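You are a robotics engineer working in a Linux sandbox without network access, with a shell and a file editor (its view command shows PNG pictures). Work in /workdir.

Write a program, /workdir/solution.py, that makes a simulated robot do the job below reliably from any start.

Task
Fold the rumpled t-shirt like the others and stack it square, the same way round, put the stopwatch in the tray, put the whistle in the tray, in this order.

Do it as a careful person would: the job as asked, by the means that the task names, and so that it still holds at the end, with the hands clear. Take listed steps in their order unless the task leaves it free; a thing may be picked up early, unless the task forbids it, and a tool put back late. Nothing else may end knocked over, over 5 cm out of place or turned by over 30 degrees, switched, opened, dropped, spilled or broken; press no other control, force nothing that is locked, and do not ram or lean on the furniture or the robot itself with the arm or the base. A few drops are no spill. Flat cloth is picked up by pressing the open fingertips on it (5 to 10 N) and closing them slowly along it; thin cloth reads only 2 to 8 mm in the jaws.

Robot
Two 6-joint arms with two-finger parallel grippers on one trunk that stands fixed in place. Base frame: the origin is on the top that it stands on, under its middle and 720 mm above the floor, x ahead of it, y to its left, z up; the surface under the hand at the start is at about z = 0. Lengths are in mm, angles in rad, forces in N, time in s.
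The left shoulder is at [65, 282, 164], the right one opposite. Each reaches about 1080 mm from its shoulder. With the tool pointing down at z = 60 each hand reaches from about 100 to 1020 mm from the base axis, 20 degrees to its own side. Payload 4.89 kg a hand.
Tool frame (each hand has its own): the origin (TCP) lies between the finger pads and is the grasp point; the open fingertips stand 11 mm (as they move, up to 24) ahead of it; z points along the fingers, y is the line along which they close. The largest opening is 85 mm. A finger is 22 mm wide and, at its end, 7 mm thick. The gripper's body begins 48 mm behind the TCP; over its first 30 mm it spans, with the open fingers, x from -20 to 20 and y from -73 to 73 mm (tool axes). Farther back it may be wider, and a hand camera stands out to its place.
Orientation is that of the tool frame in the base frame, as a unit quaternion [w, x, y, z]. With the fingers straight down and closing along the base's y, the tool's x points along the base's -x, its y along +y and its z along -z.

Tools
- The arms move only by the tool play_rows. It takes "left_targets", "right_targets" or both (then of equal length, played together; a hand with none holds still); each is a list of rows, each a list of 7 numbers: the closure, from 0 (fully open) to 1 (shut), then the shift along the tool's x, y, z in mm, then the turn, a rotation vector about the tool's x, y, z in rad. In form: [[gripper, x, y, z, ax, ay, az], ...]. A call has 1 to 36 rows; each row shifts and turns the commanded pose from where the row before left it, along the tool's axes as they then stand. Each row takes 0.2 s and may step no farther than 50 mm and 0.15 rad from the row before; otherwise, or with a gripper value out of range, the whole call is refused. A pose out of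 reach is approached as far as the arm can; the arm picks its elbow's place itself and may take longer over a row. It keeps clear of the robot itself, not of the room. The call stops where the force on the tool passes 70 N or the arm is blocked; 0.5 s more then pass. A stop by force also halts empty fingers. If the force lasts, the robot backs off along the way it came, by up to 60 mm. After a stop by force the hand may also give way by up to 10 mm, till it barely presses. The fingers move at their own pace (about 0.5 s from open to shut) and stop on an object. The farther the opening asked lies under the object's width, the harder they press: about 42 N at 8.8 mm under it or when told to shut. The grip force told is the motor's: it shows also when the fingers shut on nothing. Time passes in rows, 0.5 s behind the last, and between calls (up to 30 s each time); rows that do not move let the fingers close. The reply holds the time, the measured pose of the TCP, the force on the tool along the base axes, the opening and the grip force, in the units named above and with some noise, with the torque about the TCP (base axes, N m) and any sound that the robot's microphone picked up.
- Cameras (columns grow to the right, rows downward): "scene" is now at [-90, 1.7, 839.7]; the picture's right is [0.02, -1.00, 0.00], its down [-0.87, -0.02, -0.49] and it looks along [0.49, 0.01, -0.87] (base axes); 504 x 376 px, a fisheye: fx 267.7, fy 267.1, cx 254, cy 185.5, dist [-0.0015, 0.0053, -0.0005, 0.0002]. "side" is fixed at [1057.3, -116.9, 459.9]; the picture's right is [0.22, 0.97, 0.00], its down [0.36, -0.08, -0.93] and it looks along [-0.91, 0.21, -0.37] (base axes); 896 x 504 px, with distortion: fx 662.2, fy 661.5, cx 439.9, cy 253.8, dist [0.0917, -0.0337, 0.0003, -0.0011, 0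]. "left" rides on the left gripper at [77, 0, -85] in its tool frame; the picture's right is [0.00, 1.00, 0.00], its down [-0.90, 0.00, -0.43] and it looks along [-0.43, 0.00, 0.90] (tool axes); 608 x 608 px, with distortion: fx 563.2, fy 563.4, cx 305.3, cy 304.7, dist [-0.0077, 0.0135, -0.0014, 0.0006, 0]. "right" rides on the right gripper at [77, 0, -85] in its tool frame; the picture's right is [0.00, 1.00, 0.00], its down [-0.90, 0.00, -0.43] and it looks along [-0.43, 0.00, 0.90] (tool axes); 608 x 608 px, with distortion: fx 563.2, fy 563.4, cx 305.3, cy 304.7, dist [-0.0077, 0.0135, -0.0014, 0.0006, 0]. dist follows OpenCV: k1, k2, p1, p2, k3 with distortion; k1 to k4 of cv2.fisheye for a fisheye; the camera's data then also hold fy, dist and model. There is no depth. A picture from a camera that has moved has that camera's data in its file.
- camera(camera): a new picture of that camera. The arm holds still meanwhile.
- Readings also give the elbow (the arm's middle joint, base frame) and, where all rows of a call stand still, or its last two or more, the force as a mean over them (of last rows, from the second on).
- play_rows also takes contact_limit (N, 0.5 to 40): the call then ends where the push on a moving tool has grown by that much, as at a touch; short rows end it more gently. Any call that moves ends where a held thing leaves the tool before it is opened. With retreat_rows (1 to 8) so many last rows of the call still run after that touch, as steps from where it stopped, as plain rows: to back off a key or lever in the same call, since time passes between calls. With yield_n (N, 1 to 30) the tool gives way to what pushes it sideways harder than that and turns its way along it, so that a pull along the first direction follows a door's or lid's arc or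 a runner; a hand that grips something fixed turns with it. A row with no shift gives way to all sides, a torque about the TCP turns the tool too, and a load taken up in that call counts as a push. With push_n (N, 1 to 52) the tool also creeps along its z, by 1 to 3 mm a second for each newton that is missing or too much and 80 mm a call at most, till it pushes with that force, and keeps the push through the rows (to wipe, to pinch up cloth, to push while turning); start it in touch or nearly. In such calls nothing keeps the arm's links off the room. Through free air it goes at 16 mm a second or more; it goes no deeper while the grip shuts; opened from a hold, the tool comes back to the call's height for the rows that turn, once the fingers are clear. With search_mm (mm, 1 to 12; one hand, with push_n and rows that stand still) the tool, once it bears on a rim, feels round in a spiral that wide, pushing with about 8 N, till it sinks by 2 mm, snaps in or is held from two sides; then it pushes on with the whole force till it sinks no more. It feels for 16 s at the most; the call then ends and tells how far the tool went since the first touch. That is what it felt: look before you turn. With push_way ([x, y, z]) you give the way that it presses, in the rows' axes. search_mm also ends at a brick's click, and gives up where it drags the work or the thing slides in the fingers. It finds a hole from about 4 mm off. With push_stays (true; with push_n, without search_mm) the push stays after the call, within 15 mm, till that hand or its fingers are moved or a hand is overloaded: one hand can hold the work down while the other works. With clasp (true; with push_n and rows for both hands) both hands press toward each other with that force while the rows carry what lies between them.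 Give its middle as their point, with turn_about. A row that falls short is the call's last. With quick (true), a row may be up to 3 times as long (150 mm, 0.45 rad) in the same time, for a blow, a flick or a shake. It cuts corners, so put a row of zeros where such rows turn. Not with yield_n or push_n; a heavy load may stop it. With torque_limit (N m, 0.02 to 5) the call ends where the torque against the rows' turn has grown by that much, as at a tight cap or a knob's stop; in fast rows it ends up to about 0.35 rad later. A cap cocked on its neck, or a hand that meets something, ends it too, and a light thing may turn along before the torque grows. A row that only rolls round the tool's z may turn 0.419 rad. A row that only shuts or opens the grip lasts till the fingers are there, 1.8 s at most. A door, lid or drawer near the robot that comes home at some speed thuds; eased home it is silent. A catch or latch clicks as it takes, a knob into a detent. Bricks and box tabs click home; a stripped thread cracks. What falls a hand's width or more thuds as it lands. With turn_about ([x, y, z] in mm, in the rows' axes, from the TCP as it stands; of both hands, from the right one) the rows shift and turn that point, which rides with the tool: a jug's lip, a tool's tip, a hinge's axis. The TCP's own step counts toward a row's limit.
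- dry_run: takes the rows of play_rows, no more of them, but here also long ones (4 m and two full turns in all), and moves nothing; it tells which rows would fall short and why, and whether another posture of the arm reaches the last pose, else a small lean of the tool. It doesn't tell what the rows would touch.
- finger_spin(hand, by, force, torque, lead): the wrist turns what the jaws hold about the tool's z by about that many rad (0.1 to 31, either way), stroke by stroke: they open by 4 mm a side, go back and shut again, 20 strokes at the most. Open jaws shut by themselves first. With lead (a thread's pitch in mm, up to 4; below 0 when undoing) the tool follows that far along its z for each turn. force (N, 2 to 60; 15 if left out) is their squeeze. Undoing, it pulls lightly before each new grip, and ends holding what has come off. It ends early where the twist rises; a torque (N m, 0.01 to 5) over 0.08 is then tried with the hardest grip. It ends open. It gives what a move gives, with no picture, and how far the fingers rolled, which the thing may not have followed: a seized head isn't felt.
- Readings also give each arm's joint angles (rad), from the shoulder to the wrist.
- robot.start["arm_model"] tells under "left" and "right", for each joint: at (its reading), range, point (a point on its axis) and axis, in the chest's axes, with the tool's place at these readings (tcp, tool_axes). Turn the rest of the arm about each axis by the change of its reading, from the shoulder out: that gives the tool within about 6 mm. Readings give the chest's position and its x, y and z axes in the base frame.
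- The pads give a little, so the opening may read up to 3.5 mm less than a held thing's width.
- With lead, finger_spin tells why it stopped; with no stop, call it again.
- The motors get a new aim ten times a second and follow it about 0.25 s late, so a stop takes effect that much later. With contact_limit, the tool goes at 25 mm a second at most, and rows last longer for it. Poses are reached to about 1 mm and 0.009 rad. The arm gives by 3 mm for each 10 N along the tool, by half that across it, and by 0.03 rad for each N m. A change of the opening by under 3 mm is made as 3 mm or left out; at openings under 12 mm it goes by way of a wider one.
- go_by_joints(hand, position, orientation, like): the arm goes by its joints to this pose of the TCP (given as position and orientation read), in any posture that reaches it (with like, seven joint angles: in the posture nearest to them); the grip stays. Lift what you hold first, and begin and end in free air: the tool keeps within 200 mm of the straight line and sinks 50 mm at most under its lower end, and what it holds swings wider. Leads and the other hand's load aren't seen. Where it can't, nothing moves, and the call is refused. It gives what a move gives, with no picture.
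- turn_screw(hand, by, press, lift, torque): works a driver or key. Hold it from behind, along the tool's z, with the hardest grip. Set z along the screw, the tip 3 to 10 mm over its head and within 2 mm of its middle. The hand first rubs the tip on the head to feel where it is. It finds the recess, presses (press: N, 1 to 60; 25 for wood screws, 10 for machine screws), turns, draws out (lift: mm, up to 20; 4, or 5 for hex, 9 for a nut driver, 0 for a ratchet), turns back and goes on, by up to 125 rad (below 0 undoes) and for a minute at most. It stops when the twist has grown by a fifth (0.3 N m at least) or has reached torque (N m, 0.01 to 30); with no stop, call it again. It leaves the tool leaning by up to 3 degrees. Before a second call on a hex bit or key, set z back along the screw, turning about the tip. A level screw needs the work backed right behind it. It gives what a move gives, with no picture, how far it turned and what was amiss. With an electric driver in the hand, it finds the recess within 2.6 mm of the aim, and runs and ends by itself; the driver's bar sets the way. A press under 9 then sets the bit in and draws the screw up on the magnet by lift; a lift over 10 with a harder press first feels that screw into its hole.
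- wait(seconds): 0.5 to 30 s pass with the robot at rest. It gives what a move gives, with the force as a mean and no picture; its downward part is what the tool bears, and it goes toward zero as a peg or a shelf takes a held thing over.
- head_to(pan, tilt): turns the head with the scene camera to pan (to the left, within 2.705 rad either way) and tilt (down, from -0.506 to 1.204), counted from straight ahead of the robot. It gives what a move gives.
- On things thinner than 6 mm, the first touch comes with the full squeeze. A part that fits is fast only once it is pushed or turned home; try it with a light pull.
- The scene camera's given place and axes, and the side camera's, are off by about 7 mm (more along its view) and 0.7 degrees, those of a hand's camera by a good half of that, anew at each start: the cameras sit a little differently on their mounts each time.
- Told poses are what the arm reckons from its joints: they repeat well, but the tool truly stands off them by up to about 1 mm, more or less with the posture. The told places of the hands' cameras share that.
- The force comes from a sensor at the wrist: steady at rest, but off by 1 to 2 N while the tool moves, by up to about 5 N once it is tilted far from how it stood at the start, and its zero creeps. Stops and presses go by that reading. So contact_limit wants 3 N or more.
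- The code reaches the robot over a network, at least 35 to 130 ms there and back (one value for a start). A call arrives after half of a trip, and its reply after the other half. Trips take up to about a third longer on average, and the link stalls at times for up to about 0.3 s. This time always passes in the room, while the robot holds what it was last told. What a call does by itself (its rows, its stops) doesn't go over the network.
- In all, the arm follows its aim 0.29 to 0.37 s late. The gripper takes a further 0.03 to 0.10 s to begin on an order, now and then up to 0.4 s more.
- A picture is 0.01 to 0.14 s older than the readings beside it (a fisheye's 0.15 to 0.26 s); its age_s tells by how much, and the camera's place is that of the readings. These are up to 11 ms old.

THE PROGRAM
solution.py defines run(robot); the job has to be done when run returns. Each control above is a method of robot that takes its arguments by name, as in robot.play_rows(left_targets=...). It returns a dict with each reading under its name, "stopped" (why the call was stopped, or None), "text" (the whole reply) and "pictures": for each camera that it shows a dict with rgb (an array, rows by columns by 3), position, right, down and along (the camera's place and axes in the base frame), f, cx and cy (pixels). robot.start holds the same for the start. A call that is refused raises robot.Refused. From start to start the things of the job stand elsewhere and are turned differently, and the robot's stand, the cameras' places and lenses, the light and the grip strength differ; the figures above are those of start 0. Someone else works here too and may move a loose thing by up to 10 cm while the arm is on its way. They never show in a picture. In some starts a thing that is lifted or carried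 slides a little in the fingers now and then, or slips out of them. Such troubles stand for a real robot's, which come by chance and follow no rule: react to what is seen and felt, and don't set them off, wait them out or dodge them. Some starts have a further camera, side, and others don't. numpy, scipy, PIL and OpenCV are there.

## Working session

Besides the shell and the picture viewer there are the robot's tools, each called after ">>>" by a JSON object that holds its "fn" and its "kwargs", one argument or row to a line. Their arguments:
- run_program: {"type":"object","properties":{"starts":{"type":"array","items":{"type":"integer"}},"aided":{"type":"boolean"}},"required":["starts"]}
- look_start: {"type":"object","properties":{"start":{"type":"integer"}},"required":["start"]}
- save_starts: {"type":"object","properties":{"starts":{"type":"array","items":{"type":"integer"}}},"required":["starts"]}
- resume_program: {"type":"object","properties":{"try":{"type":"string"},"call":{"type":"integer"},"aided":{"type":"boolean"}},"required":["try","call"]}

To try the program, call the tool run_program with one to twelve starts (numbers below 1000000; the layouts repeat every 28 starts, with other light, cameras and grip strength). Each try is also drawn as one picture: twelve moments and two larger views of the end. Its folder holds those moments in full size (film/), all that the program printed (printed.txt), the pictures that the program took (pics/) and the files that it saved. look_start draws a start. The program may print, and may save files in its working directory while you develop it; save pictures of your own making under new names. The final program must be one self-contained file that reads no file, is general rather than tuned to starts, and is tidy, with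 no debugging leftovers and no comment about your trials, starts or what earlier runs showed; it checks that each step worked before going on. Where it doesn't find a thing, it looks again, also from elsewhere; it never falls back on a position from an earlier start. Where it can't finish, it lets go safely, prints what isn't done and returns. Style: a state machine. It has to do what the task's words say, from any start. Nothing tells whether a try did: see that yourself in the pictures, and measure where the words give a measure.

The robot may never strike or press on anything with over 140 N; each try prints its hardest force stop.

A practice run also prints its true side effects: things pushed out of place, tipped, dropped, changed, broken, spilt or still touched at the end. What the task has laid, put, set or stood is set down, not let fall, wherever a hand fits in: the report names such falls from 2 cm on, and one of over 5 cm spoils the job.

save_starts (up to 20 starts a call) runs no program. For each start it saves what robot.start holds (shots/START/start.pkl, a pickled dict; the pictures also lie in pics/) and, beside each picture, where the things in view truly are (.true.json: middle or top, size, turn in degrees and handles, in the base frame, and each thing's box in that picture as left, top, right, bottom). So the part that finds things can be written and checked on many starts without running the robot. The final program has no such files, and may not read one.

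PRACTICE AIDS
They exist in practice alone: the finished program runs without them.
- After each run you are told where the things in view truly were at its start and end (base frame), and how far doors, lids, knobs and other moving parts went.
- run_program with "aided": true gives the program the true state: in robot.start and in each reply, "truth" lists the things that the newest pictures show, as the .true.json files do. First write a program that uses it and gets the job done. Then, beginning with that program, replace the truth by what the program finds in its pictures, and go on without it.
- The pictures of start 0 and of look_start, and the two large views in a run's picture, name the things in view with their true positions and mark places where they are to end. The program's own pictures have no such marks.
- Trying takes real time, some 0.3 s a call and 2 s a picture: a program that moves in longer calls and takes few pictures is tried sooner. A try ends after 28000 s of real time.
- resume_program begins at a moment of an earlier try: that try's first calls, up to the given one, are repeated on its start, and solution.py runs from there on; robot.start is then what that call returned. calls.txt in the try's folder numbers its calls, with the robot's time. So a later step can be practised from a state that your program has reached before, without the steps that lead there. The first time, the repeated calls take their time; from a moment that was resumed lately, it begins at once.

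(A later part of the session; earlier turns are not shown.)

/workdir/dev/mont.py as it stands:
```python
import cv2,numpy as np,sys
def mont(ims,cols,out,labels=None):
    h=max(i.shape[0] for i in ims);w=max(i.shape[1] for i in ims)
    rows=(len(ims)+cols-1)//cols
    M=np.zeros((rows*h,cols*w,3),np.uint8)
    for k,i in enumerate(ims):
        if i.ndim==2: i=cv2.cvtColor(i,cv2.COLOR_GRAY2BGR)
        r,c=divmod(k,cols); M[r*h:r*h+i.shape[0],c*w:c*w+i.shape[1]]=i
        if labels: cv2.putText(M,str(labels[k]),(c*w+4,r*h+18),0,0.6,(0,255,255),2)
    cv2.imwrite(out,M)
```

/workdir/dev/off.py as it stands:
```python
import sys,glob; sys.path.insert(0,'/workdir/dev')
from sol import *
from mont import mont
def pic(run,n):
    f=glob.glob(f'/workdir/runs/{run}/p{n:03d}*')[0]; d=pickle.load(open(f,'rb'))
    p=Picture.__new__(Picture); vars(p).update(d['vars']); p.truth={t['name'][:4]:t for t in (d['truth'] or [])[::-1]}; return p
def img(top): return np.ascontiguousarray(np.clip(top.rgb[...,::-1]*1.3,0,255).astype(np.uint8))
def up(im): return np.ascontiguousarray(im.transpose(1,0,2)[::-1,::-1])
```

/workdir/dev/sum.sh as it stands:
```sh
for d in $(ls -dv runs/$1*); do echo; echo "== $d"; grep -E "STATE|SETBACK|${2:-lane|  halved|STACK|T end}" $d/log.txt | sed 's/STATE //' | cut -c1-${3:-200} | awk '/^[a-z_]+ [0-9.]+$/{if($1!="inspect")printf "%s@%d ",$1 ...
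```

>>> {"fn": "run_program", "kwargs": {
  "starts": [1,4,7,8,12,21],
  "aided": true
}}

```text
start 1: the program ran to its end; ended at 161 s after 69 calls; force stops 0; side effects: none; picture: runs/023_start1/film.png
truly, at the start (base frame, mm): rumpled team t-shirt middle [348.0, -226.0, 26.0], its own corners (two of the hem, then the upper outer ends) [[407.0, -215.0, 6.0], [371.0, -255.0, 2.0], [345.0, -191.0, 1.0], [319.0, -369.0, 7.0]], the middle of its top edge [301.0, -255.0, 2.0], 20% lying open; stopwatch middle [106.0, -36.0, 10.0], turned -33.0 degrees; match tray top [220.0, 288.0, 4.0], turned 127.0 degrees; whistle middle [433.0, 413.0, 9.0], turned 94.0 degrees; folded team t-shirt middle [493.0, 157.0, 31.0], turned 91.0 degrees; folded team t-shirt middle [484.0, 152.0, 10.0], turned 89.0 degrees
truly, at the end (base frame, mm): rumpled team t-shirt middle [509.0, 157.0, 53.0], its own corners (two of the hem, then the upper outer ends) [[389.0, 122.0, 43.0], [386.0, 183.0, 43.0], [489.0, 124.0, 42.0], [490.0, 186.0, 51.0]], the middle of its top edge [394.0, 151.0, 48.0], 29% lying open; stopwatch middle [106.0, -36.0, 10.0], turned -33.0 degrees; match tray top [220.0, 288.0, 4.0], turned 127.0 degrees; whistle middle [433.0, 413.0, 9.0], turned 94.0 degrees; folded team t-shirt middle [493.0, 157.0, 31.0], turned 91.0 degrees; folded team t-shirt middle [484.0, 152.0, 10.0], turned 89.0 degrees; tray middle [220.0, 288.0, 15.0], turned 127.0 degrees
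Not done: the stopwatch isn't in the tray
Not done: the whistle isn't in the tray

start 4: the program ran to its end; ended at 145 s after 69 calls; force stops 0; side effects: none; picture: runs/023_start4/film.png
truly, at the start (base frame, mm): rumpled team t-shirt middle [399.0, -212.0, 26.0], its own corners (two of the hem, then the upper outer ends) [[441.0, -169.0, 6.0], [435.0, -222.0, 2.0], [377.0, -185.0, 1.0], [458.0, -345.0, 7.0]], the middle of its top edge [378.0, -263.0, 2.0], 20% lying open; stopwatch middle [76.0, -72.0, 10.0], turned -165.0 degrees; match tray top [197.0, 176.0, 4.0], turned -1.0 degrees; whistle middle [231.0, 317.0, 9.0], turned 79.0 degrees; folded team t-shirt middle [475.0, 177.0, 31.0], turned 106.0 degrees; folded team t-shirt middle [465.0, 164.0, 10.0], turned 104.0 degrees; tray middle [197.0, 176.0, 15.0], turned -1.0 degrees
truly, at the end (base frame, mm): rumpled team t-shirt middle [472.0, -439.0, 23.0], its own corners (two of the hem, then the upper outer ends) [[497.0, -363.0, 4.0], [439.0, -320.0, 1.0], [401.0, -273.0, 1.0], [475.0, -599.0, 7.0]], the middle of its top edge [451.0, -486.0, 5.0], 24% lying open; stopwatch middle [76.0, -72.0, 10.0], turned -165.0 degrees; match tray top [197.0, 176.0, 4.0], turned -1.0 degrees; whistle middle [231.0, 317.0, 9.0], turned 79.0 degrees; folded team t-shirt middle [475.0, 177.0, 31.0], turned 106.0 degrees; folded team t-shirt middle [465.0, 164.0, 10.0], turned 104.0 degrees; tray middle [197.0, 176.0, 15.0], turned -1.0 degrees
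Setback in hang_out: the shirt didn't hang by a corner
Not done: the t-shirt isn't neatly on its pile
Not done: the stopwatch isn't in the tray
Not done: the whistle isn't in the tray

start 7: the program ran to its end; ended at 166 s after 80 calls; force stops 0; side effects: none; picture: runs/023_start7/film.png
truly, at the start (base frame, mm): rumpled team t-shirt middle [389.0, 18.0, 26.0], its own corners (two of the hem, then the upper outer ends) [[432.0, 59.0, 6.0], [424.0, 6.0, 2.0], [368.0, 46.0, 1.0], [442.0, -118.0, 7.0]], the middle of its top edge [365.0, -32.0, 2.0], 21% lying open; stopwatch middle [235.0, 397.0, 10.0], turned -121.0 degrees; match tray top [226.0, 622.0, 4.0], turned 19.0 degrees; whistle middle [480.0, 640.0, 9.0], turned 28.0 degrees; tray middle [226.0, 622.0, 15.0], turned 19.0 degrees
truly, at the end (base frame, mm): rumpled team t-shirt middle [546.0, -75.0, 7.0], its own corners (two of the hem, then the upper outer ends) [[477.0, -26.0, 2.0], [656.0, 169.0, 1.0], [341.0, 49.0, 2.0], [632.0, -303.0, 11.0]], the middle of its top edge [430.0, -216.0, 2.0], 61% lying open; stopwatch middle [235.0, 397.0, 10.0], turned -121.0 degrees; match tray top [226.0, 622.0, 4.0], turned 19.0 degrees; whistle middle [480.0, 640.0, 9.0], turned 28.0 degrees; folded team t-shirt middle [495.0, 384.0, 31.0], turned 67.0 degrees; folded team t-shirt middle [485.0, 380.0, 10.0], turned 64.0 degrees
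Not done: the t-shirt isn't neatly on its pile
Not done: the stopwatch isn't in the tray
Not done: the whistle isn't in the tray

start 8: the program ran to its end; ended at 168 s after 71 calls; force stops 0; side effects: none; picture: runs/023_start8/film.png
truly, at the start (base frame, mm): rumpled team t-shirt middle [429.0, -142.0, 26.0], its own corners (two of the hem, then the upper outer ends) [[482.0, -115.0, 6.0], [459.0, -164.0, 2.0], [416.0, -110.0, 1.0], [441.0, -288.0, 7.0]], the middle of its top edge [392.0, -184.0, 2.0], 20% lying open; stopwatch middle [207.0, 412.0, 10.0], turned -94.0 degrees; match tray top [220.0, 114.0, 4.0], turned 24.0 degrees; whistle middle [359.0, 460.0, 9.0], turned -14.0 degrees; folded team t-shirt middle [524.0, 279.0, 31.0], turned 96.0 degrees; tray middle [220.0, 114.0, 15.0], turned 24.0 degrees; folded team t-shirt middle [511.0, 270.0, 10.0], turned 94.0 degrees
truly, at the end (base frame, mm): rumpled team t-shirt middle [538.0, 284.0, 53.0], its own corners (two of the hem, then the upper outer ends) [[428.0, 240.0, 43.0], [427.0, 291.0, 43.0], [526.0, 254.0, 42.0], [516.0, 318.0, 50.0]], the middle of its top edge [414.0, 269.0, 47.0], 28% lying open; stopwatch middle [207.0, 412.0, 10.0], turned -94.0 degrees; match tray top [220.0, 114.0, 4.0], turned 24.0 degrees; whistle middle [359.0, 460.0, 9.0], turned -14.0 degrees; folded team t-shirt middle [524.0, 279.0, 31.0], turned 96.0 degrees; folded team t-shirt middle [511.0, 270.0, 10.0], turned 94.0 degrees; tray middle [220.0, 114.0, 15.0], turned 24.0 degrees
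Not done: the stopwatch isn't in the tray
Not done: the whistle isn't in the tray

start 12: the program ran to its end; ended at 148 s after 76 calls; force stops 1, the hardest at 70 N; side effects: none; picture: runs/023_start12/film.png
truly, at the start (base frame, mm): rumpled team t-shirt middle [354.0, -302.0, 26.0], its own corners (two of the hem, then the upper outer ends) [[409.0, -279.0, 6.0], [383.0, -326.0, 2.0], [345.0, -269.0, 1.0], [355.0, -448.0, 7.0]], the middle of its top edge [314.0, -340.0, 2.0], 20% lying open; stopwatch middle [235.0, -83.0, 10.0], turned 60.0 degrees; match tray top [235.0, 335.0, 4.0], turned 76.0 degrees; whistle middle [399.0, 381.0, 9.0], turned 39.0 degrees; folded team t-shirt middle [504.0, 125.0, 31.0], turned 98.0 degrees; folded team t-shirt middle [492.0, 114.0, 10.0], turned 96.0 degrees; tray middle [235.0, 335.0, 15.0], turned 76.0 degrees
truly, at the end (base frame, mm): rumpled team t-shirt middle [457.0, -560.0, 24.0], its own corners (two of the hem, then the upper outer ends) [[532.0, -554.0, 2.0], [466.0, -390.0, 2.0], [422.0, -444.0, 1.0], [469.0, -718.0, 23.0]], the middle of its top edge [435.0, -644.0, 5.0], 26% lying open; stopwatch middle [235.0, -83.0, 10.0], turned 60.0 degrees; match tray top [235.0, 335.0, 4.0], turned 76.0 degrees; whistle middle [399.0, 381.0, 9.0], turned 39.0 degrees; folded team t-shirt middle [504.0, 125.0, 31.0], turned 98.0 degrees; folded team t-shirt middle [492.0, 114.0, 10.0], turned 96.0 degrees; tray middle [235.0, 335.0, 15.0], turned 76.0 degrees
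Setback in hang_out: stopped in row 3 (right hand): the force on the tool passed its limit at 70 N (the readings are from after the stop); the commanded pose is now the measured one
Setback in hang_out: the shirt didn't hang by a corner
Not done: the t-shirt isn't neatly on its pile
Not done: the stopwatch isn't in the tray
Not done: the whistle isn't in the tray

start 21: the program ran to its end; ended at 134 s after 63 calls; force stops 0; side effects: none; picture: runs/023_start21/film.png
truly, at the start (base frame, mm): rumpled team t-shirt middle [399.0, -196.0, 26.0], its own corners (two of the hem, then the upper outer ends) [[453.0, -171.0, 6.0], [429.0, -219.0, 2.0], [388.0, -163.0, 1.0], [407.0, -342.0, 7.0]], the middle of its top edge [361.0, -236.0, 2.0], 20% lying open; stopwatch middle [119.0, 62.0, 10.0], turned 70.0 degrees; match tray top [208.0, 227.0, 4.0], turned 4.0 degrees; whistle middle [340.0, 378.0, 9.0], turned -169.0 degrees; folded team t-shirt middle [499.0, 71.0, 31.0], turned 99.0 degrees; folded team t-shirt middle [488.0, 59.0, 10.0], turned 96.0 degrees
truly, at the end (base frame, mm): rumpled team t-shirt middle [466.0, -340.0, 7.0], its own corners (two of the hem, then the upper outer ends) [[355.0, -502.0, 2.0], [352.0, -181.0, 8.0], [419.0, -202.0, 5.0], [436.0, -527.0, 1.0]], the middle of its top edge [345.0, -337.0, 8.0], 48% lying open; stopwatch middle [119.0, 62.0, 10.0], turned 70.0 degrees; match tray top [208.0, 227.0, 4.0], turned 4.0 degrees; whistle middle [340.0, 378.0, 9.0], turned -169.0 degrees; folded team t-shirt middle [499.0, 71.0, 31.0], turned 99.0 degrees; folded team t-shirt middle [488.0, 59.0, 10.0], turned 96.0 degrees; tray middle [208.0, 227.0, 15.0], turned 4.0 degrees
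Setback in spread: an arm fell short
Not done: the t-shirt isn't neatly on its pile
Not done: the stopwatch isn't in the tray
Not done: the whistle isn't in the tray
```

```bash
cd /workdir; sh dev/sum.sh 023 'halved|lane|STATE|SETBACK|T end|STACK' 260; python3 dev/st.py 023 side
```

```text
== runs/023_start1
survey@0   lane -250.0 edge 699.0 {'drag': 15, 'fold': 106, 'j': 16}
hang_out@7 spread@61 halve@95   halved [15.0, 11.0, 3.0, 0.0, 2.0] [258.0, 256.0, 254.0, 249.0, 245.0] collar 1.0 creases 0.03
  T halved hem apart 334.04 [[355, -424, 2], [354, -90, 7], [481, -43, 1], [457, -460, 1]] [363.0, -257.0, 6.0] 34.0 [[586.0, -428.0, 14.0], [545.0, -32.0, 9.0], [348.0, -88.0, 16.0], [355.0, -424.0, 2.0]]
stack@122 check_stack@154   T end hem apart 61.07 [[389, 122, 43], [386, 183, 43], [489, 124, 42], [490, 186, 51]] [394.0, 151.0, 48.0] 84.0 [[619.0, 61.0, 67.0], [613.0, 253.0, 70.0], [377.0, 259.0, 46.0], [381.0, 59.0, 54.0]]
  STACK [-110.68, -108.23] [130.58, 105.81] logo [32.42, 1.43] 0.86 fill 0.94 creases 0.02
look_over@158 
== runs/023_start4
survey@0   lane -247.74 edge 684.0 {'drag': 0, 'fold': 106, 'j': 16}
hang_out@6 spread@62 halve@93   halved [30.0, 22.0, 9.0, 2.0, -6.0] [257.0, 252.0, 248.0, 245.0, 242.0] collar 1.0 creases 0.02
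hang_out@112 SETBACK the shirt didn't hang by a corner
hang_out@142 
== runs/023_start7
survey@0   lane -35.35 edge 696.0 {'drag': 15, 'fold': 106, 'j': 16}
hang_out@8 spread@62 halve@94   halved [25.0, 18.0, 8.0, 1.0, -2.0] [262.0, 261.0, 256.0, 251.0, 245.0] collar 1.0 creases 0.01
hang_out@117   halved [44.0, 19.0, 14.0, 25.0, 47.0] [179.0, 228.0, 309.0, 349.0, 349.0] collar 1.0 creases 0.01
spread@163 
== runs/023_start8
survey@0   lane -266.0 edge 702.0 {'drag': 0, 'fold': 106, 'j': 16}
hang_out@9 spread@61 halve@100   halved [25.0, 21.0, 16.0, 14.0, 20.0] [254.0, 256.0, 255.0, 253.0, 253.0] collar 1.0 creases 0.02
  T halved hem apart 340.12 [[364, -441, 2], [362, -101, 11], [480, -63, 1], [451, -456, 1]] [356.0, -273.0, 7.0] 34.0 [[586.0, -444.0, 20.0], [585.0, -87.0, 9.0], [361.0, -102.0, 2.0], [364.0, -441.0, 2.0]]
stack@126 check_stack@160   T end hem apart 51.01 [[428, 240, 43], [427, 291, 43], [526, 254, 42], [516, 318, 50]] [414.0, 269.0, 47.0] 83.0 [[658.0, 201.0, 59.0], [641.0, 391.0, 59.0], [405.0, 368.0, 52.0], [421.0, 176.0, 53.0]]
  STACK [-125.46, -108.37] [133.9, 105.96] logo [19.71, -1.65] 1.44 fill 0.9 creases 0.0
look_over@165 
== runs/023_start12
survey@0   lane -404.0 edge 699.0 {'drag': 0, 'fold': 106, 'j': 16}
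hang_out@6 SETBACK stopped in row 3 (right hand): the force on the tool passed its limit at 70 N (the readings are from after the stop); the commanded pose is now the measured one
hang_out@16 spread@64 halve@92   halved [42.0, 20.0, 5.0, -6.0, 55.0] [264.0, 263.0, 254.0, 241.0, 229.0] collar 1.0 creases 0.01
hang_out@117 SETBACK the shirt didn't hang by a corner
hang_out@144 
== runs/023_start21
survey@0   lane -342.69 edge 678.0 {'drag': 15, 'fold': 106, 'j': 16}
hang_out@6 spread@60 SETBACK an arm fell short
spread@73 halve@106   halved [32.0, 25.0, 11.0, -4.0, 26.0] [266.0, 262.0, 251.0, 239.0, 230.0] collar 1.0 creases 0.03
hang_out@131 
```

View /workdir/v/a.png

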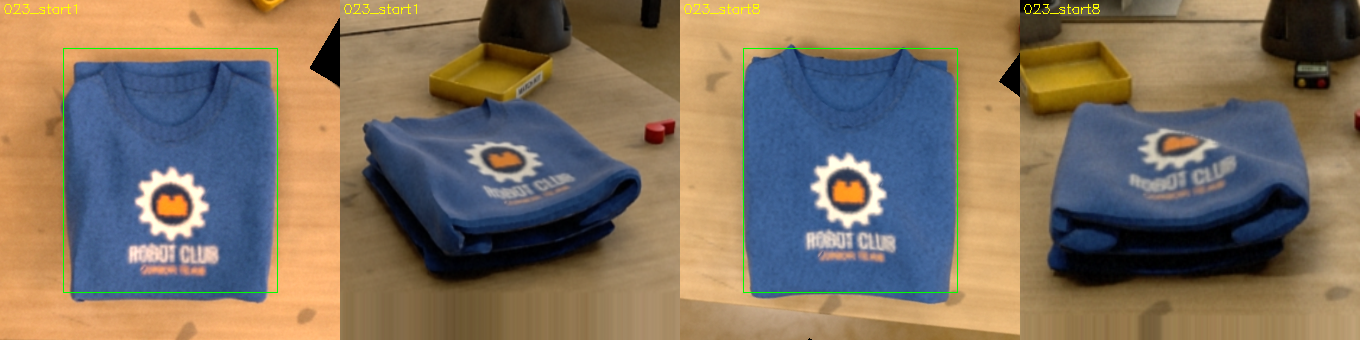

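```bash
cd /workdir; for s in 4 7 12 21; do echo == $s; grep -n -A16 'STATE halve' runs/023_start$s/log.txt | cut -c1-200 | head -24; grep -B6 'STATE halve' runs/023_start$s/log.txt | grep -E 'SHIRT|flat'; done; python3 dev/v.py 023 'd*.png' 330 4,7,12,21
```

```text
== 4
75:STATE halve 93.0
76-  plan (('left', 1), ('right', 0)) spare 40.33 cost 0.8
77-  rows 9 t 96.9 | l [411.0, -98.0, 83.0] [1.0, 0.0, -0.1] 32.0 | r [421.0, -398.0, 84.0] [0.7, -0.5, 0.3] 31.6
78-  rows 4 t 98.3 | l [412.0, -98.0, 25.0] [-0.8, 0.8, 6.3] 32.4 | r [421.0, -398.0, 25.0] [-0.5, -0.6, 5.9] 32.0
79-  rows 8 t 101.5 | l [412.0, -98.0, 26.0] [0.3, -0.3, 1.3] 3.2 | r [422.0, -398.0, 28.0] [0.4, -0.4, 1.2] 2.8
80-  rows 13 t 104.9 | l [318.0, -92.0, 306.0] [0.0, -1.1, -1.1] 3.2 | r [319.0, -404.0, 308.0] [0.3, -0.2, -0.8] 2.8
81-  picture 13 side
82-  plan (('left', 1), ('right', 0)) spare 40.33 cost 0.07
83-  rows 14 t 108.5 | l [581.0, -92.0, 32.0] [-0.2, -1.8, -1.3] 3.2 | r [581.0, -403.0, 33.0] [0.8, -1.3, 0.1] 2.8
84-  rows 4 t 110.3 | l [612.0, -92.0, 96.0] [0.8, -0.9, -1.9] 26.0 | r [612.0, -404.0, 97.0] [0.4, -1.7, -0.4] 26.0
85-STATE inspect 110.3
86-  rows 9 t 112.8 | l [382.0, 66.0, 256.0] [0.5, -0.1, 0.4] 26.0 | r [460.0, -215.0, 441.0] [1.1, -2.0, 0.6] 85.2
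87-  picture 14 right
88-  SHIRT area 94804 box [458.8, -248.74] 448.0 248.0 match 0.27 logo True [332.32, -237.01] -3.4 ([353.0, -250.0, 7.0], 31.0, 0.51)
89-  halved [30.0, 22.0, 9.0, 2.0, -6.0] [257.0, 252.0, 248.0, 245.0, 242.0] collar 1.0 creases 0.02
90-  flat 0.83 0.0 [150.0, 150.0] share 0.54 creases 0.02
91-STATE hang_out 112.8
  SHIRT area 173332 box [424.31, -250.74] 544.03 474.77 match 0.91 logo True [180.4, -255.07] 1.86 ([202.0, -262.0, 2.0], 21.0, 0.94)
  flat 1.0 1.0 [150.0, 150.0] share 0.99 creases 0.01
== 7
74:STATE halve 94.8
75-  plan (('left', 1), ('right', 1)) spare 79.59 cost 0.98
76-  rows 15 t 100.1 | l [412.0, 105.0, 86.0] [0.3, 0.0, -0.2] 32.0 | r [432.0, -194.0, 84.0] [0.4, -0.1, 0.1] 32.3
77-  rows 4 t 101.7 | l [412.0, 105.0, 26.0] [0.0, 0.2, 1.0] 32.0 | r [432.0, -194.0, 26.0] [-0.7, -0.3, 5.1] 32.3
78-  rows 1 t 102.6 | l [413.0, 105.0, 25.0] [-0.3, 0.5, 4.9] 32.0 | r [432.0, -194.0, 25.0] [-1.0, -0.3, 6.8] 32.3
79-  rows 8 t 106.0 | l [412.0, 105.0, 27.0] [0.2, -0.3, 0.3] 4.1 | r [432.0, -193.0, 27.0] [0.1, 0.2, 1.5] 2.4
80-  rows 13 t 109.3 | l [311.0, 121.0, 309.0] [-0.1, -0.3, -1.7] 4.1 | r [304.0, -190.0, 306.0] [0.3, 0.4, -0.6] 2.4
81-  picture 12 side
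82-  plan (('left', 1), ('right', 1)) spare 79.59 cost 0.07
83-  rows 16 t 113.4 | l [589.0, 121.0, 34.0] [-1.2, 0.0, -2.2] 3.7 | r [588.0, -190.0, 32.0] [-0.6, 0.2, 0.5] 2.4
84-  rows 4 t 115.0 | l [618.0, 121.0, 98.0] [-0.6, -0.1, -2.1] 25.5 | r [618.0, -190.0, 97.0] [-0.6, -0.5, -0.3] 26.5
85-STATE inspect 115.0
86-  rows 9 t 117.6 | l [514.0, 264.0, 258.0] [-0.4, -0.6, -0.1] 25.5 | r [459.0, -68.0, 446.0] [0.8, -0.1, -0.5] 85.3
87-  picture 13 right
88-  SHIRT area 99852 box [461.2, -46.35] 464.0 252.0 match 0.3 logo True [329.25, -28.88] -3.32 ([357.0, -35.0, 7.0], 27.0, 0.54)
89-  halved [25.0, 18.0, 8.0, 1.0, -2.0] [262.0, 261.0, 256.0, 251.0, 245.0] collar 1.0 creases 0.01
90-  flat 0.8 0.0 [150.0, 150.0] share 0.57 creases 0.01
  SHIRT area 178368 box [427.74, -42.76] 523.26 486.57 match 0.94 logo True [184.7, -60.24] 3.8 ([202.0, -68.0, 2.0], 25.0, 0.96)
  flat 1.0 1.0 [150.0, 150.0] share 1.02 creases 0.0
== 12
89:STATE halve 92.7
90-  plan (('left', 1), ('right', 1)) spare -1.24 cost 13.73
91-  rows 14 t 97.7 | l [280.0, -434.0, 88.0] [0.6, 0.3, 0.0] 32.3 | r [569.0, -444.0, 83.0] [-0.3, 2.3, 0.9] 32.3
92-  rows 4 t 99.2 | l [281.0, -435.0, 28.0] [0.5, 0.5, 1.6] 32.3 | r [570.0, -444.0, 27.0] [-2.9, 2.5, 11.2] 32.8
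93-  rows 1 t 100.2 | l [281.0, -435.0, 28.0] [-0.1, 1.3, 4.4] 32.3 | r [570.0, -444.0, 27.0] [-3.2, 2.2, 9.9] 32.8
94-  rows 1 t 101.1 | l [281.0, -436.0, 27.0] [-0.3, 1.3, 6.4] 32.3 | r [570.0, -444.0, 27.0] [-2.5, 2.0, 7.4] 32.8
95-  rows 8 t 104.6 | l [281.0, -435.0, 28.0] [0.3, -0.2, 1.2] 2.1 | r [570.0, -444.0, 28.0] [-1.4, 1.7, 1.2] 2.1
96-  rows 17 t 108.7 | l [325.0, -253.0, 309.0] [0.7, -0.6, -0.8] 2.1 | r [318.0, -553.0, 304.0] [0.1, 0.7, 0.0] 2.1
97-  picture 13 side
98-  plan (('left', 1), ('right', 1)) spare 15.99 cost 2.02
99-  rows 16 t 112.8 | l [587.0, -249.0, 36.0] [-0.7, 0.1, -0.2] 2.1 | r [587.0, -554.0, 30.0] [-1.8, 3.8, 1.9] 2.1
100-  rows 5 t 114.5 | l [610.0, -249.0, 100.0] [-0.3, 0.0, 0.2] 26.0 | r [616.0, -555.0, 94.0] [-0.9, 3.6, 1.3] 26.0
101-STATE inspect 114.5
102-  rows 10 t 117.5 | l [382.0, 66.0, 258.0] [-0.2, -0.5, 0.1] 26.0 | r [466.0, -436.0, 438.0] [0.3, 0.8, 0.2] 85.3
103-  picture 14 right
104-  SHIRT area 85592 box [466.55, -424.0] 394.0 250.0 match 0.25 logo True [339.15, -366.88] -7.22 ([354.0, -405.0, 17.0], 36.0, 0.46)
105-  halved [42.0, 20.0, 5.0, -6.0, 55.0] [264.0, 263.0, 254.0, 241.0, 229.0] collar 1.0 creases 0.01
  SHIRT area 158468 box [466.48, -426.25] 493.13 428.49 match 0.78 logo True [408.5, -675.77] 88.38 ([408.0, -660.0, 2.0], 28.0, 0.86)
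  flat 1.0 1.0 [138.0, 150.0] share 0.9 creases 0.0
== 21
96:STATE halve 106.5
97-  plan (('left', 1), ('right', 1)) spare 5.29 cost 6.0
98-  rows 13 t 111.3 | l [281.0, -353.0, 85.0] [1.3, 0.7, 1.9] 31.9 | r [565.0, -372.0, 84.0] [0.4, -0.6, 0.0] 31.9
99-  rows 4 t 112.9 | l [281.0, -353.0, 28.0] [0.2, 1.2, 6.3] 31.9 | r [565.0, -372.0, 27.0] [-2.0, -0.4, 8.6] 32.4
100-  rows 1 t 113.8 | l [281.0, -354.0, 27.0] [-0.1, 1.9, 8.0] 32.4 | r [565.0, -372.0, 27.0] [-2.2, -0.4, 8.5] 32.4
101-  rows 8 t 117.6 | l [281.0, -353.0, 28.0] [1.8, 0.9, 3.6] 4.1 | r [565.0, -372.0, 28.0] [-0.3, -0.7, 1.2] 3.1
102-  rows 18 t 122.0 | l [301.0, -194.0, 306.0] [1.1, -0.1, 0.9] 3.6 | r [302.0, -490.0, 306.0] [0.2, 0.2, -0.1] 2.9
103-  picture 13 side
104-  plan (('left', 1), ('right', 1)) spare 26.29 cost 0.84
105-  rows 15 t 126.9 | l [578.0, -191.0, 33.0] [0.8, 1.5, 3.1] 3.1 | r [580.0, -492.0, 32.0] [-0.4, -0.1, 1.3] 2.9
106-  rows 4 t 128.6 | l [608.0, -191.0, 96.0] [0.1, 0.7, 2.2] 26.4 | r [610.0, -491.0, 96.0] [0.1, -0.4, 0.4] 25.7
107-STATE inspect 128.6
108-  rows 9 t 131.3 | l [382.0, 64.0, 256.0] [0.9, 0.3, 0.4] 26.4 | r [451.0, -375.0, 444.0] [0.9, -0.4, -1.1] 85.2
109-  picture 14 right
110-  SHIRT area 88360 box [458.5, -353.03] 424.25 248.25 match 0.24 logo True [330.96, -312.81] -6.62 ([345.0, -337.0, 8.0], 35.0, 0.48)
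111-  halved [32.0, 25.0, 11.0, -4.0, 26.0] [266.0, 262.0, 251.0, 239.0, 230.0] collar 1.0 creases 0.03
112-  flat 0.82 0.0 [90.0, 150.0] share 0.5 creases 0.03
  SHIRT area 156436 box [461.88, -350.55] 497.87 420.89 match 0.77 logo True [393.59, -597.57] 86.37 ([400.0, -585.0, 2.0], 22.0, 0.86)
  flat 1.0 1.0 [133.0, 150.0] share 0.89 creases 0.0
21
```

View /workdir/v/a.png

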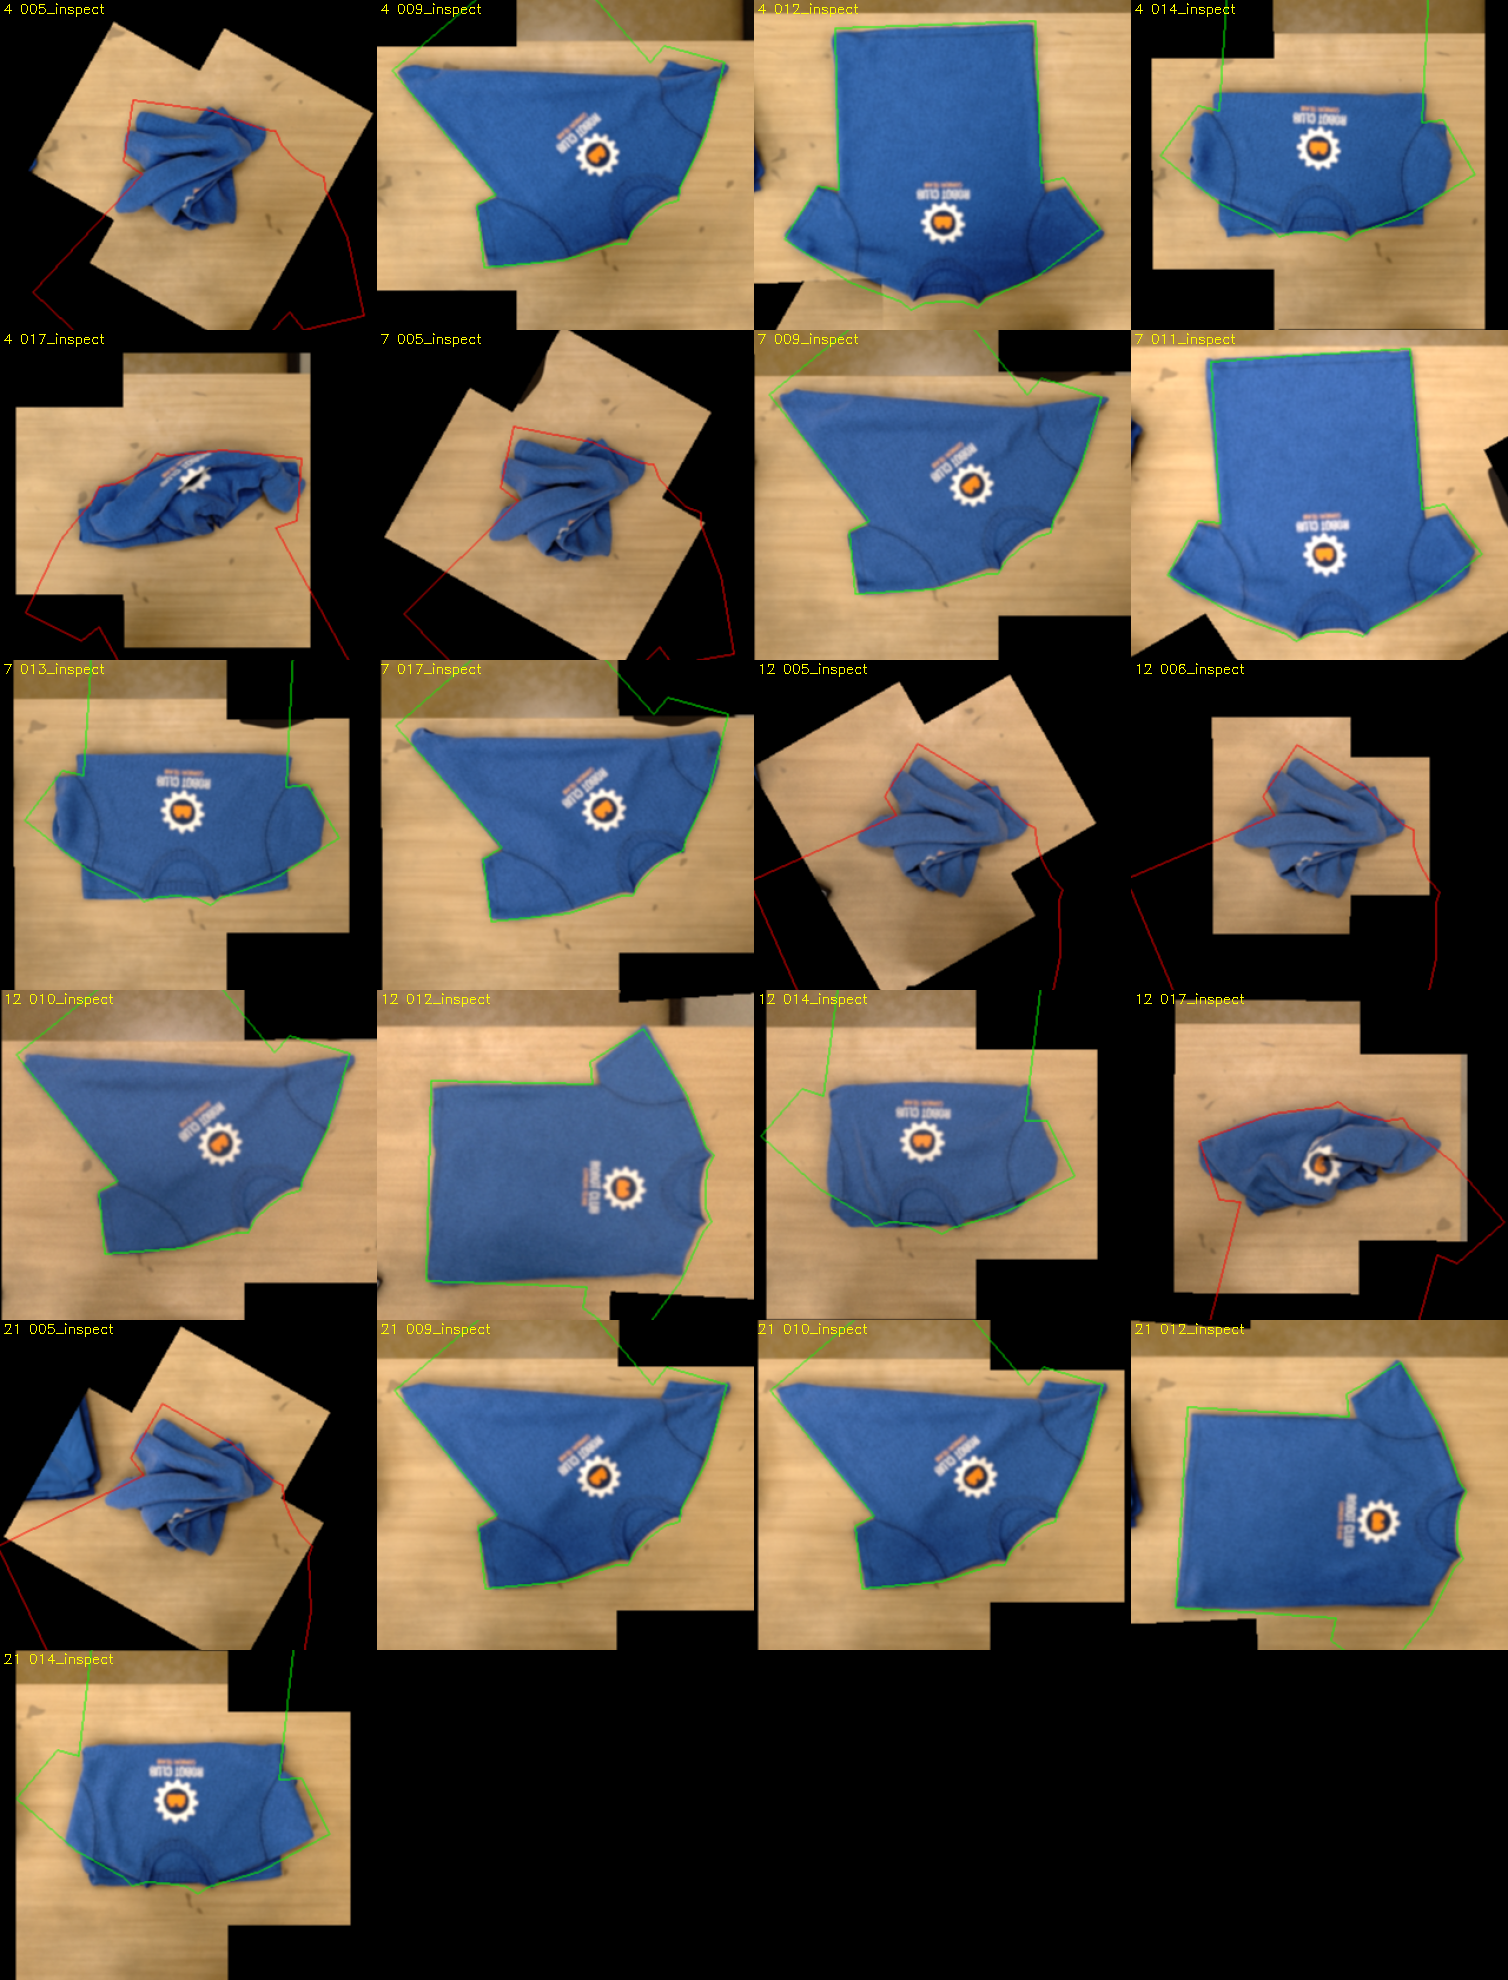

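```bash
cd /workdir; sed -n 14,40p runs/023_start12/log.txt | cut -c1-220; echo; grep -B14 -A22 'fell short' runs/023_start21/log.txt | cut -c1-260 | head -60; grep -B8 -A3 'TROUBLE' runs/021_start19/log.txt | cut -c1-220
```

```text
STATE hang_out 6.5
  plan (('right', 1),) spare 22.22 cost 1.18
  rows 6 t 8.9 | l [563.0, 147.0, 335.0] [0.2, 0.4, -0.2] 85.3 | r [366.0, -436.0, 105.0] [0.3, 0.6, 0.0] 56.1
  rows 5 t 10.6 | r [366.0, -436.0, 21.0] [-0.5, 0.0, 2.4] 56.5
  rows 1 t 11.6 | r [366.0, -436.0, 20.0] [-0.7, 0.3, 5.5] 56.5
  rows 8 t 12.6 | r [367.0, -436.0, 24.0] [-0.3, 2.0, 6.9] 21.2
  TROUBLE stopped in row 3 (right hand): the force on the tool passed its limit at 70 N (the readings are from after the stop); the commanded pose is now the measured one
SETBACK stopped in row 3 (right hand): the force on the tool passed its limit at 70 N (the readings are from after the stop); the commanded pose is now the measured one
  rows 5 t 14.3 | r [366.0, -436.0, 122.0] [-0.6, 0.5, 0.0] 41.2
STATE inspect 14.3
  rows 4 t 16.0 | l [563.0, 147.0, 335.0] [0.2, 0.9, -0.6] 85.3 | r [364.0, -339.0, 252.0] [-0.3, 0.8, -0.2] 85.3
  picture 6 right
  SHIRT area 36480 box [364.74, -303.99] 233.35 223.94 match 0.18 logo False [304.25, -485.56] 112.82 ([314.0, -340.0, 2.0], 80.0, 0.2)
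  flat 0.37 0.0 [20.0, 150.0] share 0.21 creases 0.1
STATE hang_out 16.0
  plan (('right', 1),) spare 22.22 cost 1.07
  rows 4 t 18.1 | l [563.0, 147.0, 335.0] [0.4, 0.9, -0.5] 85.3 | r [367.0, -434.0, 104.0] [-0.2, 0.8, 0.3] 56.1
  rows 5 t 19.8 | r [367.0, -434.0, 20.0] [-0.7, 0.6, 4.4] 56.5
  rows 1 t 20.7 | r [368.0, -434.0, 20.0] [-1.5, 1.1, 7.3] 56.5
  rows 8 t 24.0 | r [367.0, -434.0, 24.0] [-0.4, 0.7, 0.4] 3.6
  rows 17 t 28.1 | r [467.0, -192.0, 704.0] [0.5, -1.7, -1.3] 3.6
  picture 7 side
  rows 24 t 33.7 | r [473.0, -700.0, 192.0] [0.4, 0.8, 0.5] 3.6
  rows 9 t 36.3 | l [468.0, -228.0, 333.0] [-0.6, 0.7, 0.4] 85.3 | r [473.0, -700.0, 192.0] [0.5, 0.7, 0.1] 3.6
  picture 8 left
  T tail hem apart 194.77 [[432, -503, 9], [501, -321, 2], [451, -481, 1], [472, -711, 184]] [488.0, -690.0, 5.0] 189.0 [[507.0, -684.0, 115.0], [502.0, -309.0, 2.0], [396.0, -338.0, 6.0], [429.0, -675.0, 19.0]]
  plan (('left', 0), ('right', 1)) spare 19.78 cost 1.0

STATE inspect 57.3
  rows 12 t 60.5 | l [381.0, 66.0, 258.0] [0.2, 0.6, 1.3] 25.7 | r [460.0, -413.0, 524.0] [0.8, -0.8, -0.6] 85.2
  picture 9 right
  SHIRT area 124564 box [465.83, -381.46] 562.06 352.68 match 0.63 logo True [366.96, -530.68] 40.15 ([384.0, -525.0, 2.0], 30.0, 0.69)
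  flat 1.0 0.13 [150.0, 86.0] share 0.71 creases 0.01
STATE spread 60.5
  edge top [0.0, 0.0]
  edge hem [9.94, 139.66]
  edge left [0.0, 9.94]
  edge right [0.0, 139.66]
  plan (('right', 0), ('left', 0)) spare -0.97 cost 12.92
  plan (('right', 0), ('left', 1)) spare -0.97 cost 23.01
  spread top [[552.74, -620.19, 0.0], [308.26, -331.77, 0.0]] from 220.29 ahead 180
  rows 12 t 66.3 | l [338.0, -325.0, 128.0] [1.1, -0.5, 1.3] 41.5 | r [563.0, -611.0, 128.0] [0.3, -0.2, 0.1] 42.0 left hand out of reach, approached as far as the arm can: row 11 (row 11: joint 3 at its end (1 is at the shoulder); short by 9.0 mm and 0.017 ra
  TROUBLE an arm fell short
SETBACK an arm fell short
  rows 5 t 68.1 | l [338.0, -323.0, 136.0] [1.4, -0.8, 0.4] 61.7 left hand out of reach, approached as far as the arm can: row 4 (row 4: joint 3 at its end (1 is at the shoulder); short by 44.0 mm and 0.0 rad)
  TROUBLE an arm fell short
  rows 5 t 69.9 | r [562.0, -611.0, 227.0] [0.3, 0.2, -0.6] 61.9
STATE inspect 69.9
  rows 11 t 73.8 | l [384.0, 65.0, 258.0] [1.2, -0.1, 0.5] 61.7 | r [465.0, -414.0, 495.0] [0.9, -0.7, -0.5] 84.7
  picture 10 right
  SHIRT area 124544 box [466.92, -382.17] 564.03 352.68 match 0.63 logo True [367.98, -531.8] 40.18 ([384.0, -525.0, 2.0], 30.0, 0.69)
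  flat 1.0 0.13 [150.0, 87.0] share 0.71 creases 0.01
STATE spread 73.8
  edge top [0.0, 0.0]
  edge hem [9.83, 139.47]
  edge left [0.0, 9.83]
  edge right [0.0, 139.47]
  plan (('right', 0), ('left', 0)) spare -2.05 cost 13.79
  plan (('right', 0), ('left', 1)) spare -2.05 cost 24.57
  plan (('right', 1), ('left', 1)) spare 20.1 cost 4.55
  spread left [[321.46, -387.2, 0.0], [621.89, -115.18, 0.0]] from 132.16 ahead 180
  rows 17 t 82.0 | l [622.0, -116.0, 82.0] [-0.1, 0.2, 1.1] 41.5 | r [325.0, -384.0, 82.0] [0.0, -0.2, 0.5] 41.5
  rows 4 t 83.5 | l [623.0, -117.0, 24.0] [-0.4, -0.2, 5.9] 42.0 | r [326.0, -385.0, 26.0] [-3.6, -0.1, 14.8] 42.5
  rows 1 t 84.5 | l [622.0, -117.0, 24.0] [0.0, -0.4, 7.2] 42.0 | r [326.0, -385.0, 26.0] [0.6, 0.4, 5.0] 42.0
  rows 1 t 85.5 | l [623.0, -117.0, 24.0] [0.3, -0.4, 7.5] 42.5 | r [326.0, -385.0, 26.0] [-1.4, 0.2, 7.2] 42.0
  rows 8 t 88.8 | l [622.0, -116.0, 26.0] [0.5, 0.6, 3.9] 4.1 | r [326.0, -385.0, 28.0] [-0.1, 0.2, 1.3] 3.1
  rows 19 t 93.4 | l [694.0, -135.0, 475.0] [-1.9, 0.8, -0.3] 4.1 | r [704.0, -544.0, 473.0] [-0.1, 0.0, -0.7] 2.9
  rows 1 t 95.3 | l [694.0, -125.0, 475.0] [-1.5, -1.0, -0.1] 4.1 | r [704.0, -554.0, 473.0] [0.0, 1.8, -0.5] 2.9
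  SHIRT area 35912 box [298.14, -207.76] 234.61 219.95 match 0.18 logo False [312.52, -398.13] 135.4 ([267.0, -256.0, 2.0], 80.0, 0.2)
  flat [0.0, 0.62, 0.0, 0.7] share 0.2 creases 0.2
STATE hang_out 8.6
  plan (('right', 1),) spare 32.13 cost 2.34
  rows 12 t 12.2 | l [532.0, 223.0, 334.0] [0.2, 0.9, -0.4] 85.3 | r [349.0, -326.0, 101.0] [-0.1, -0.1, 0.2] 69.9
  rows 5 t 13.9 | r [348.0, -326.0, 16.0] [-0.1, 0.1, 0.3] 69.9
  rows 1 t 14.8 | r [349.0, -326.0, 16.0] [-1.4, 0.1, 6.3] 70.8
  rows 8 t 16.1 | r [349.0, -326.0, 24.0] [0.9, -0.1, 2.8] 28.1
  TROUBLE stopped in row 3 (right hand): the force on the tool passed its limit at 70 N (the readings are from after the stop); the commanded pose is now the measured one
SETBACK stopped in row 3 (right hand): the force on the tool passed its limit at 70 N (the readings are from after the stop); the commanded pose is now the measured one
  rows 5 t 17.8 | r [349.0, -325.0, 123.0] [-0.3, 0.0, 0.0] 48.1
STATE inspect 17.8
```

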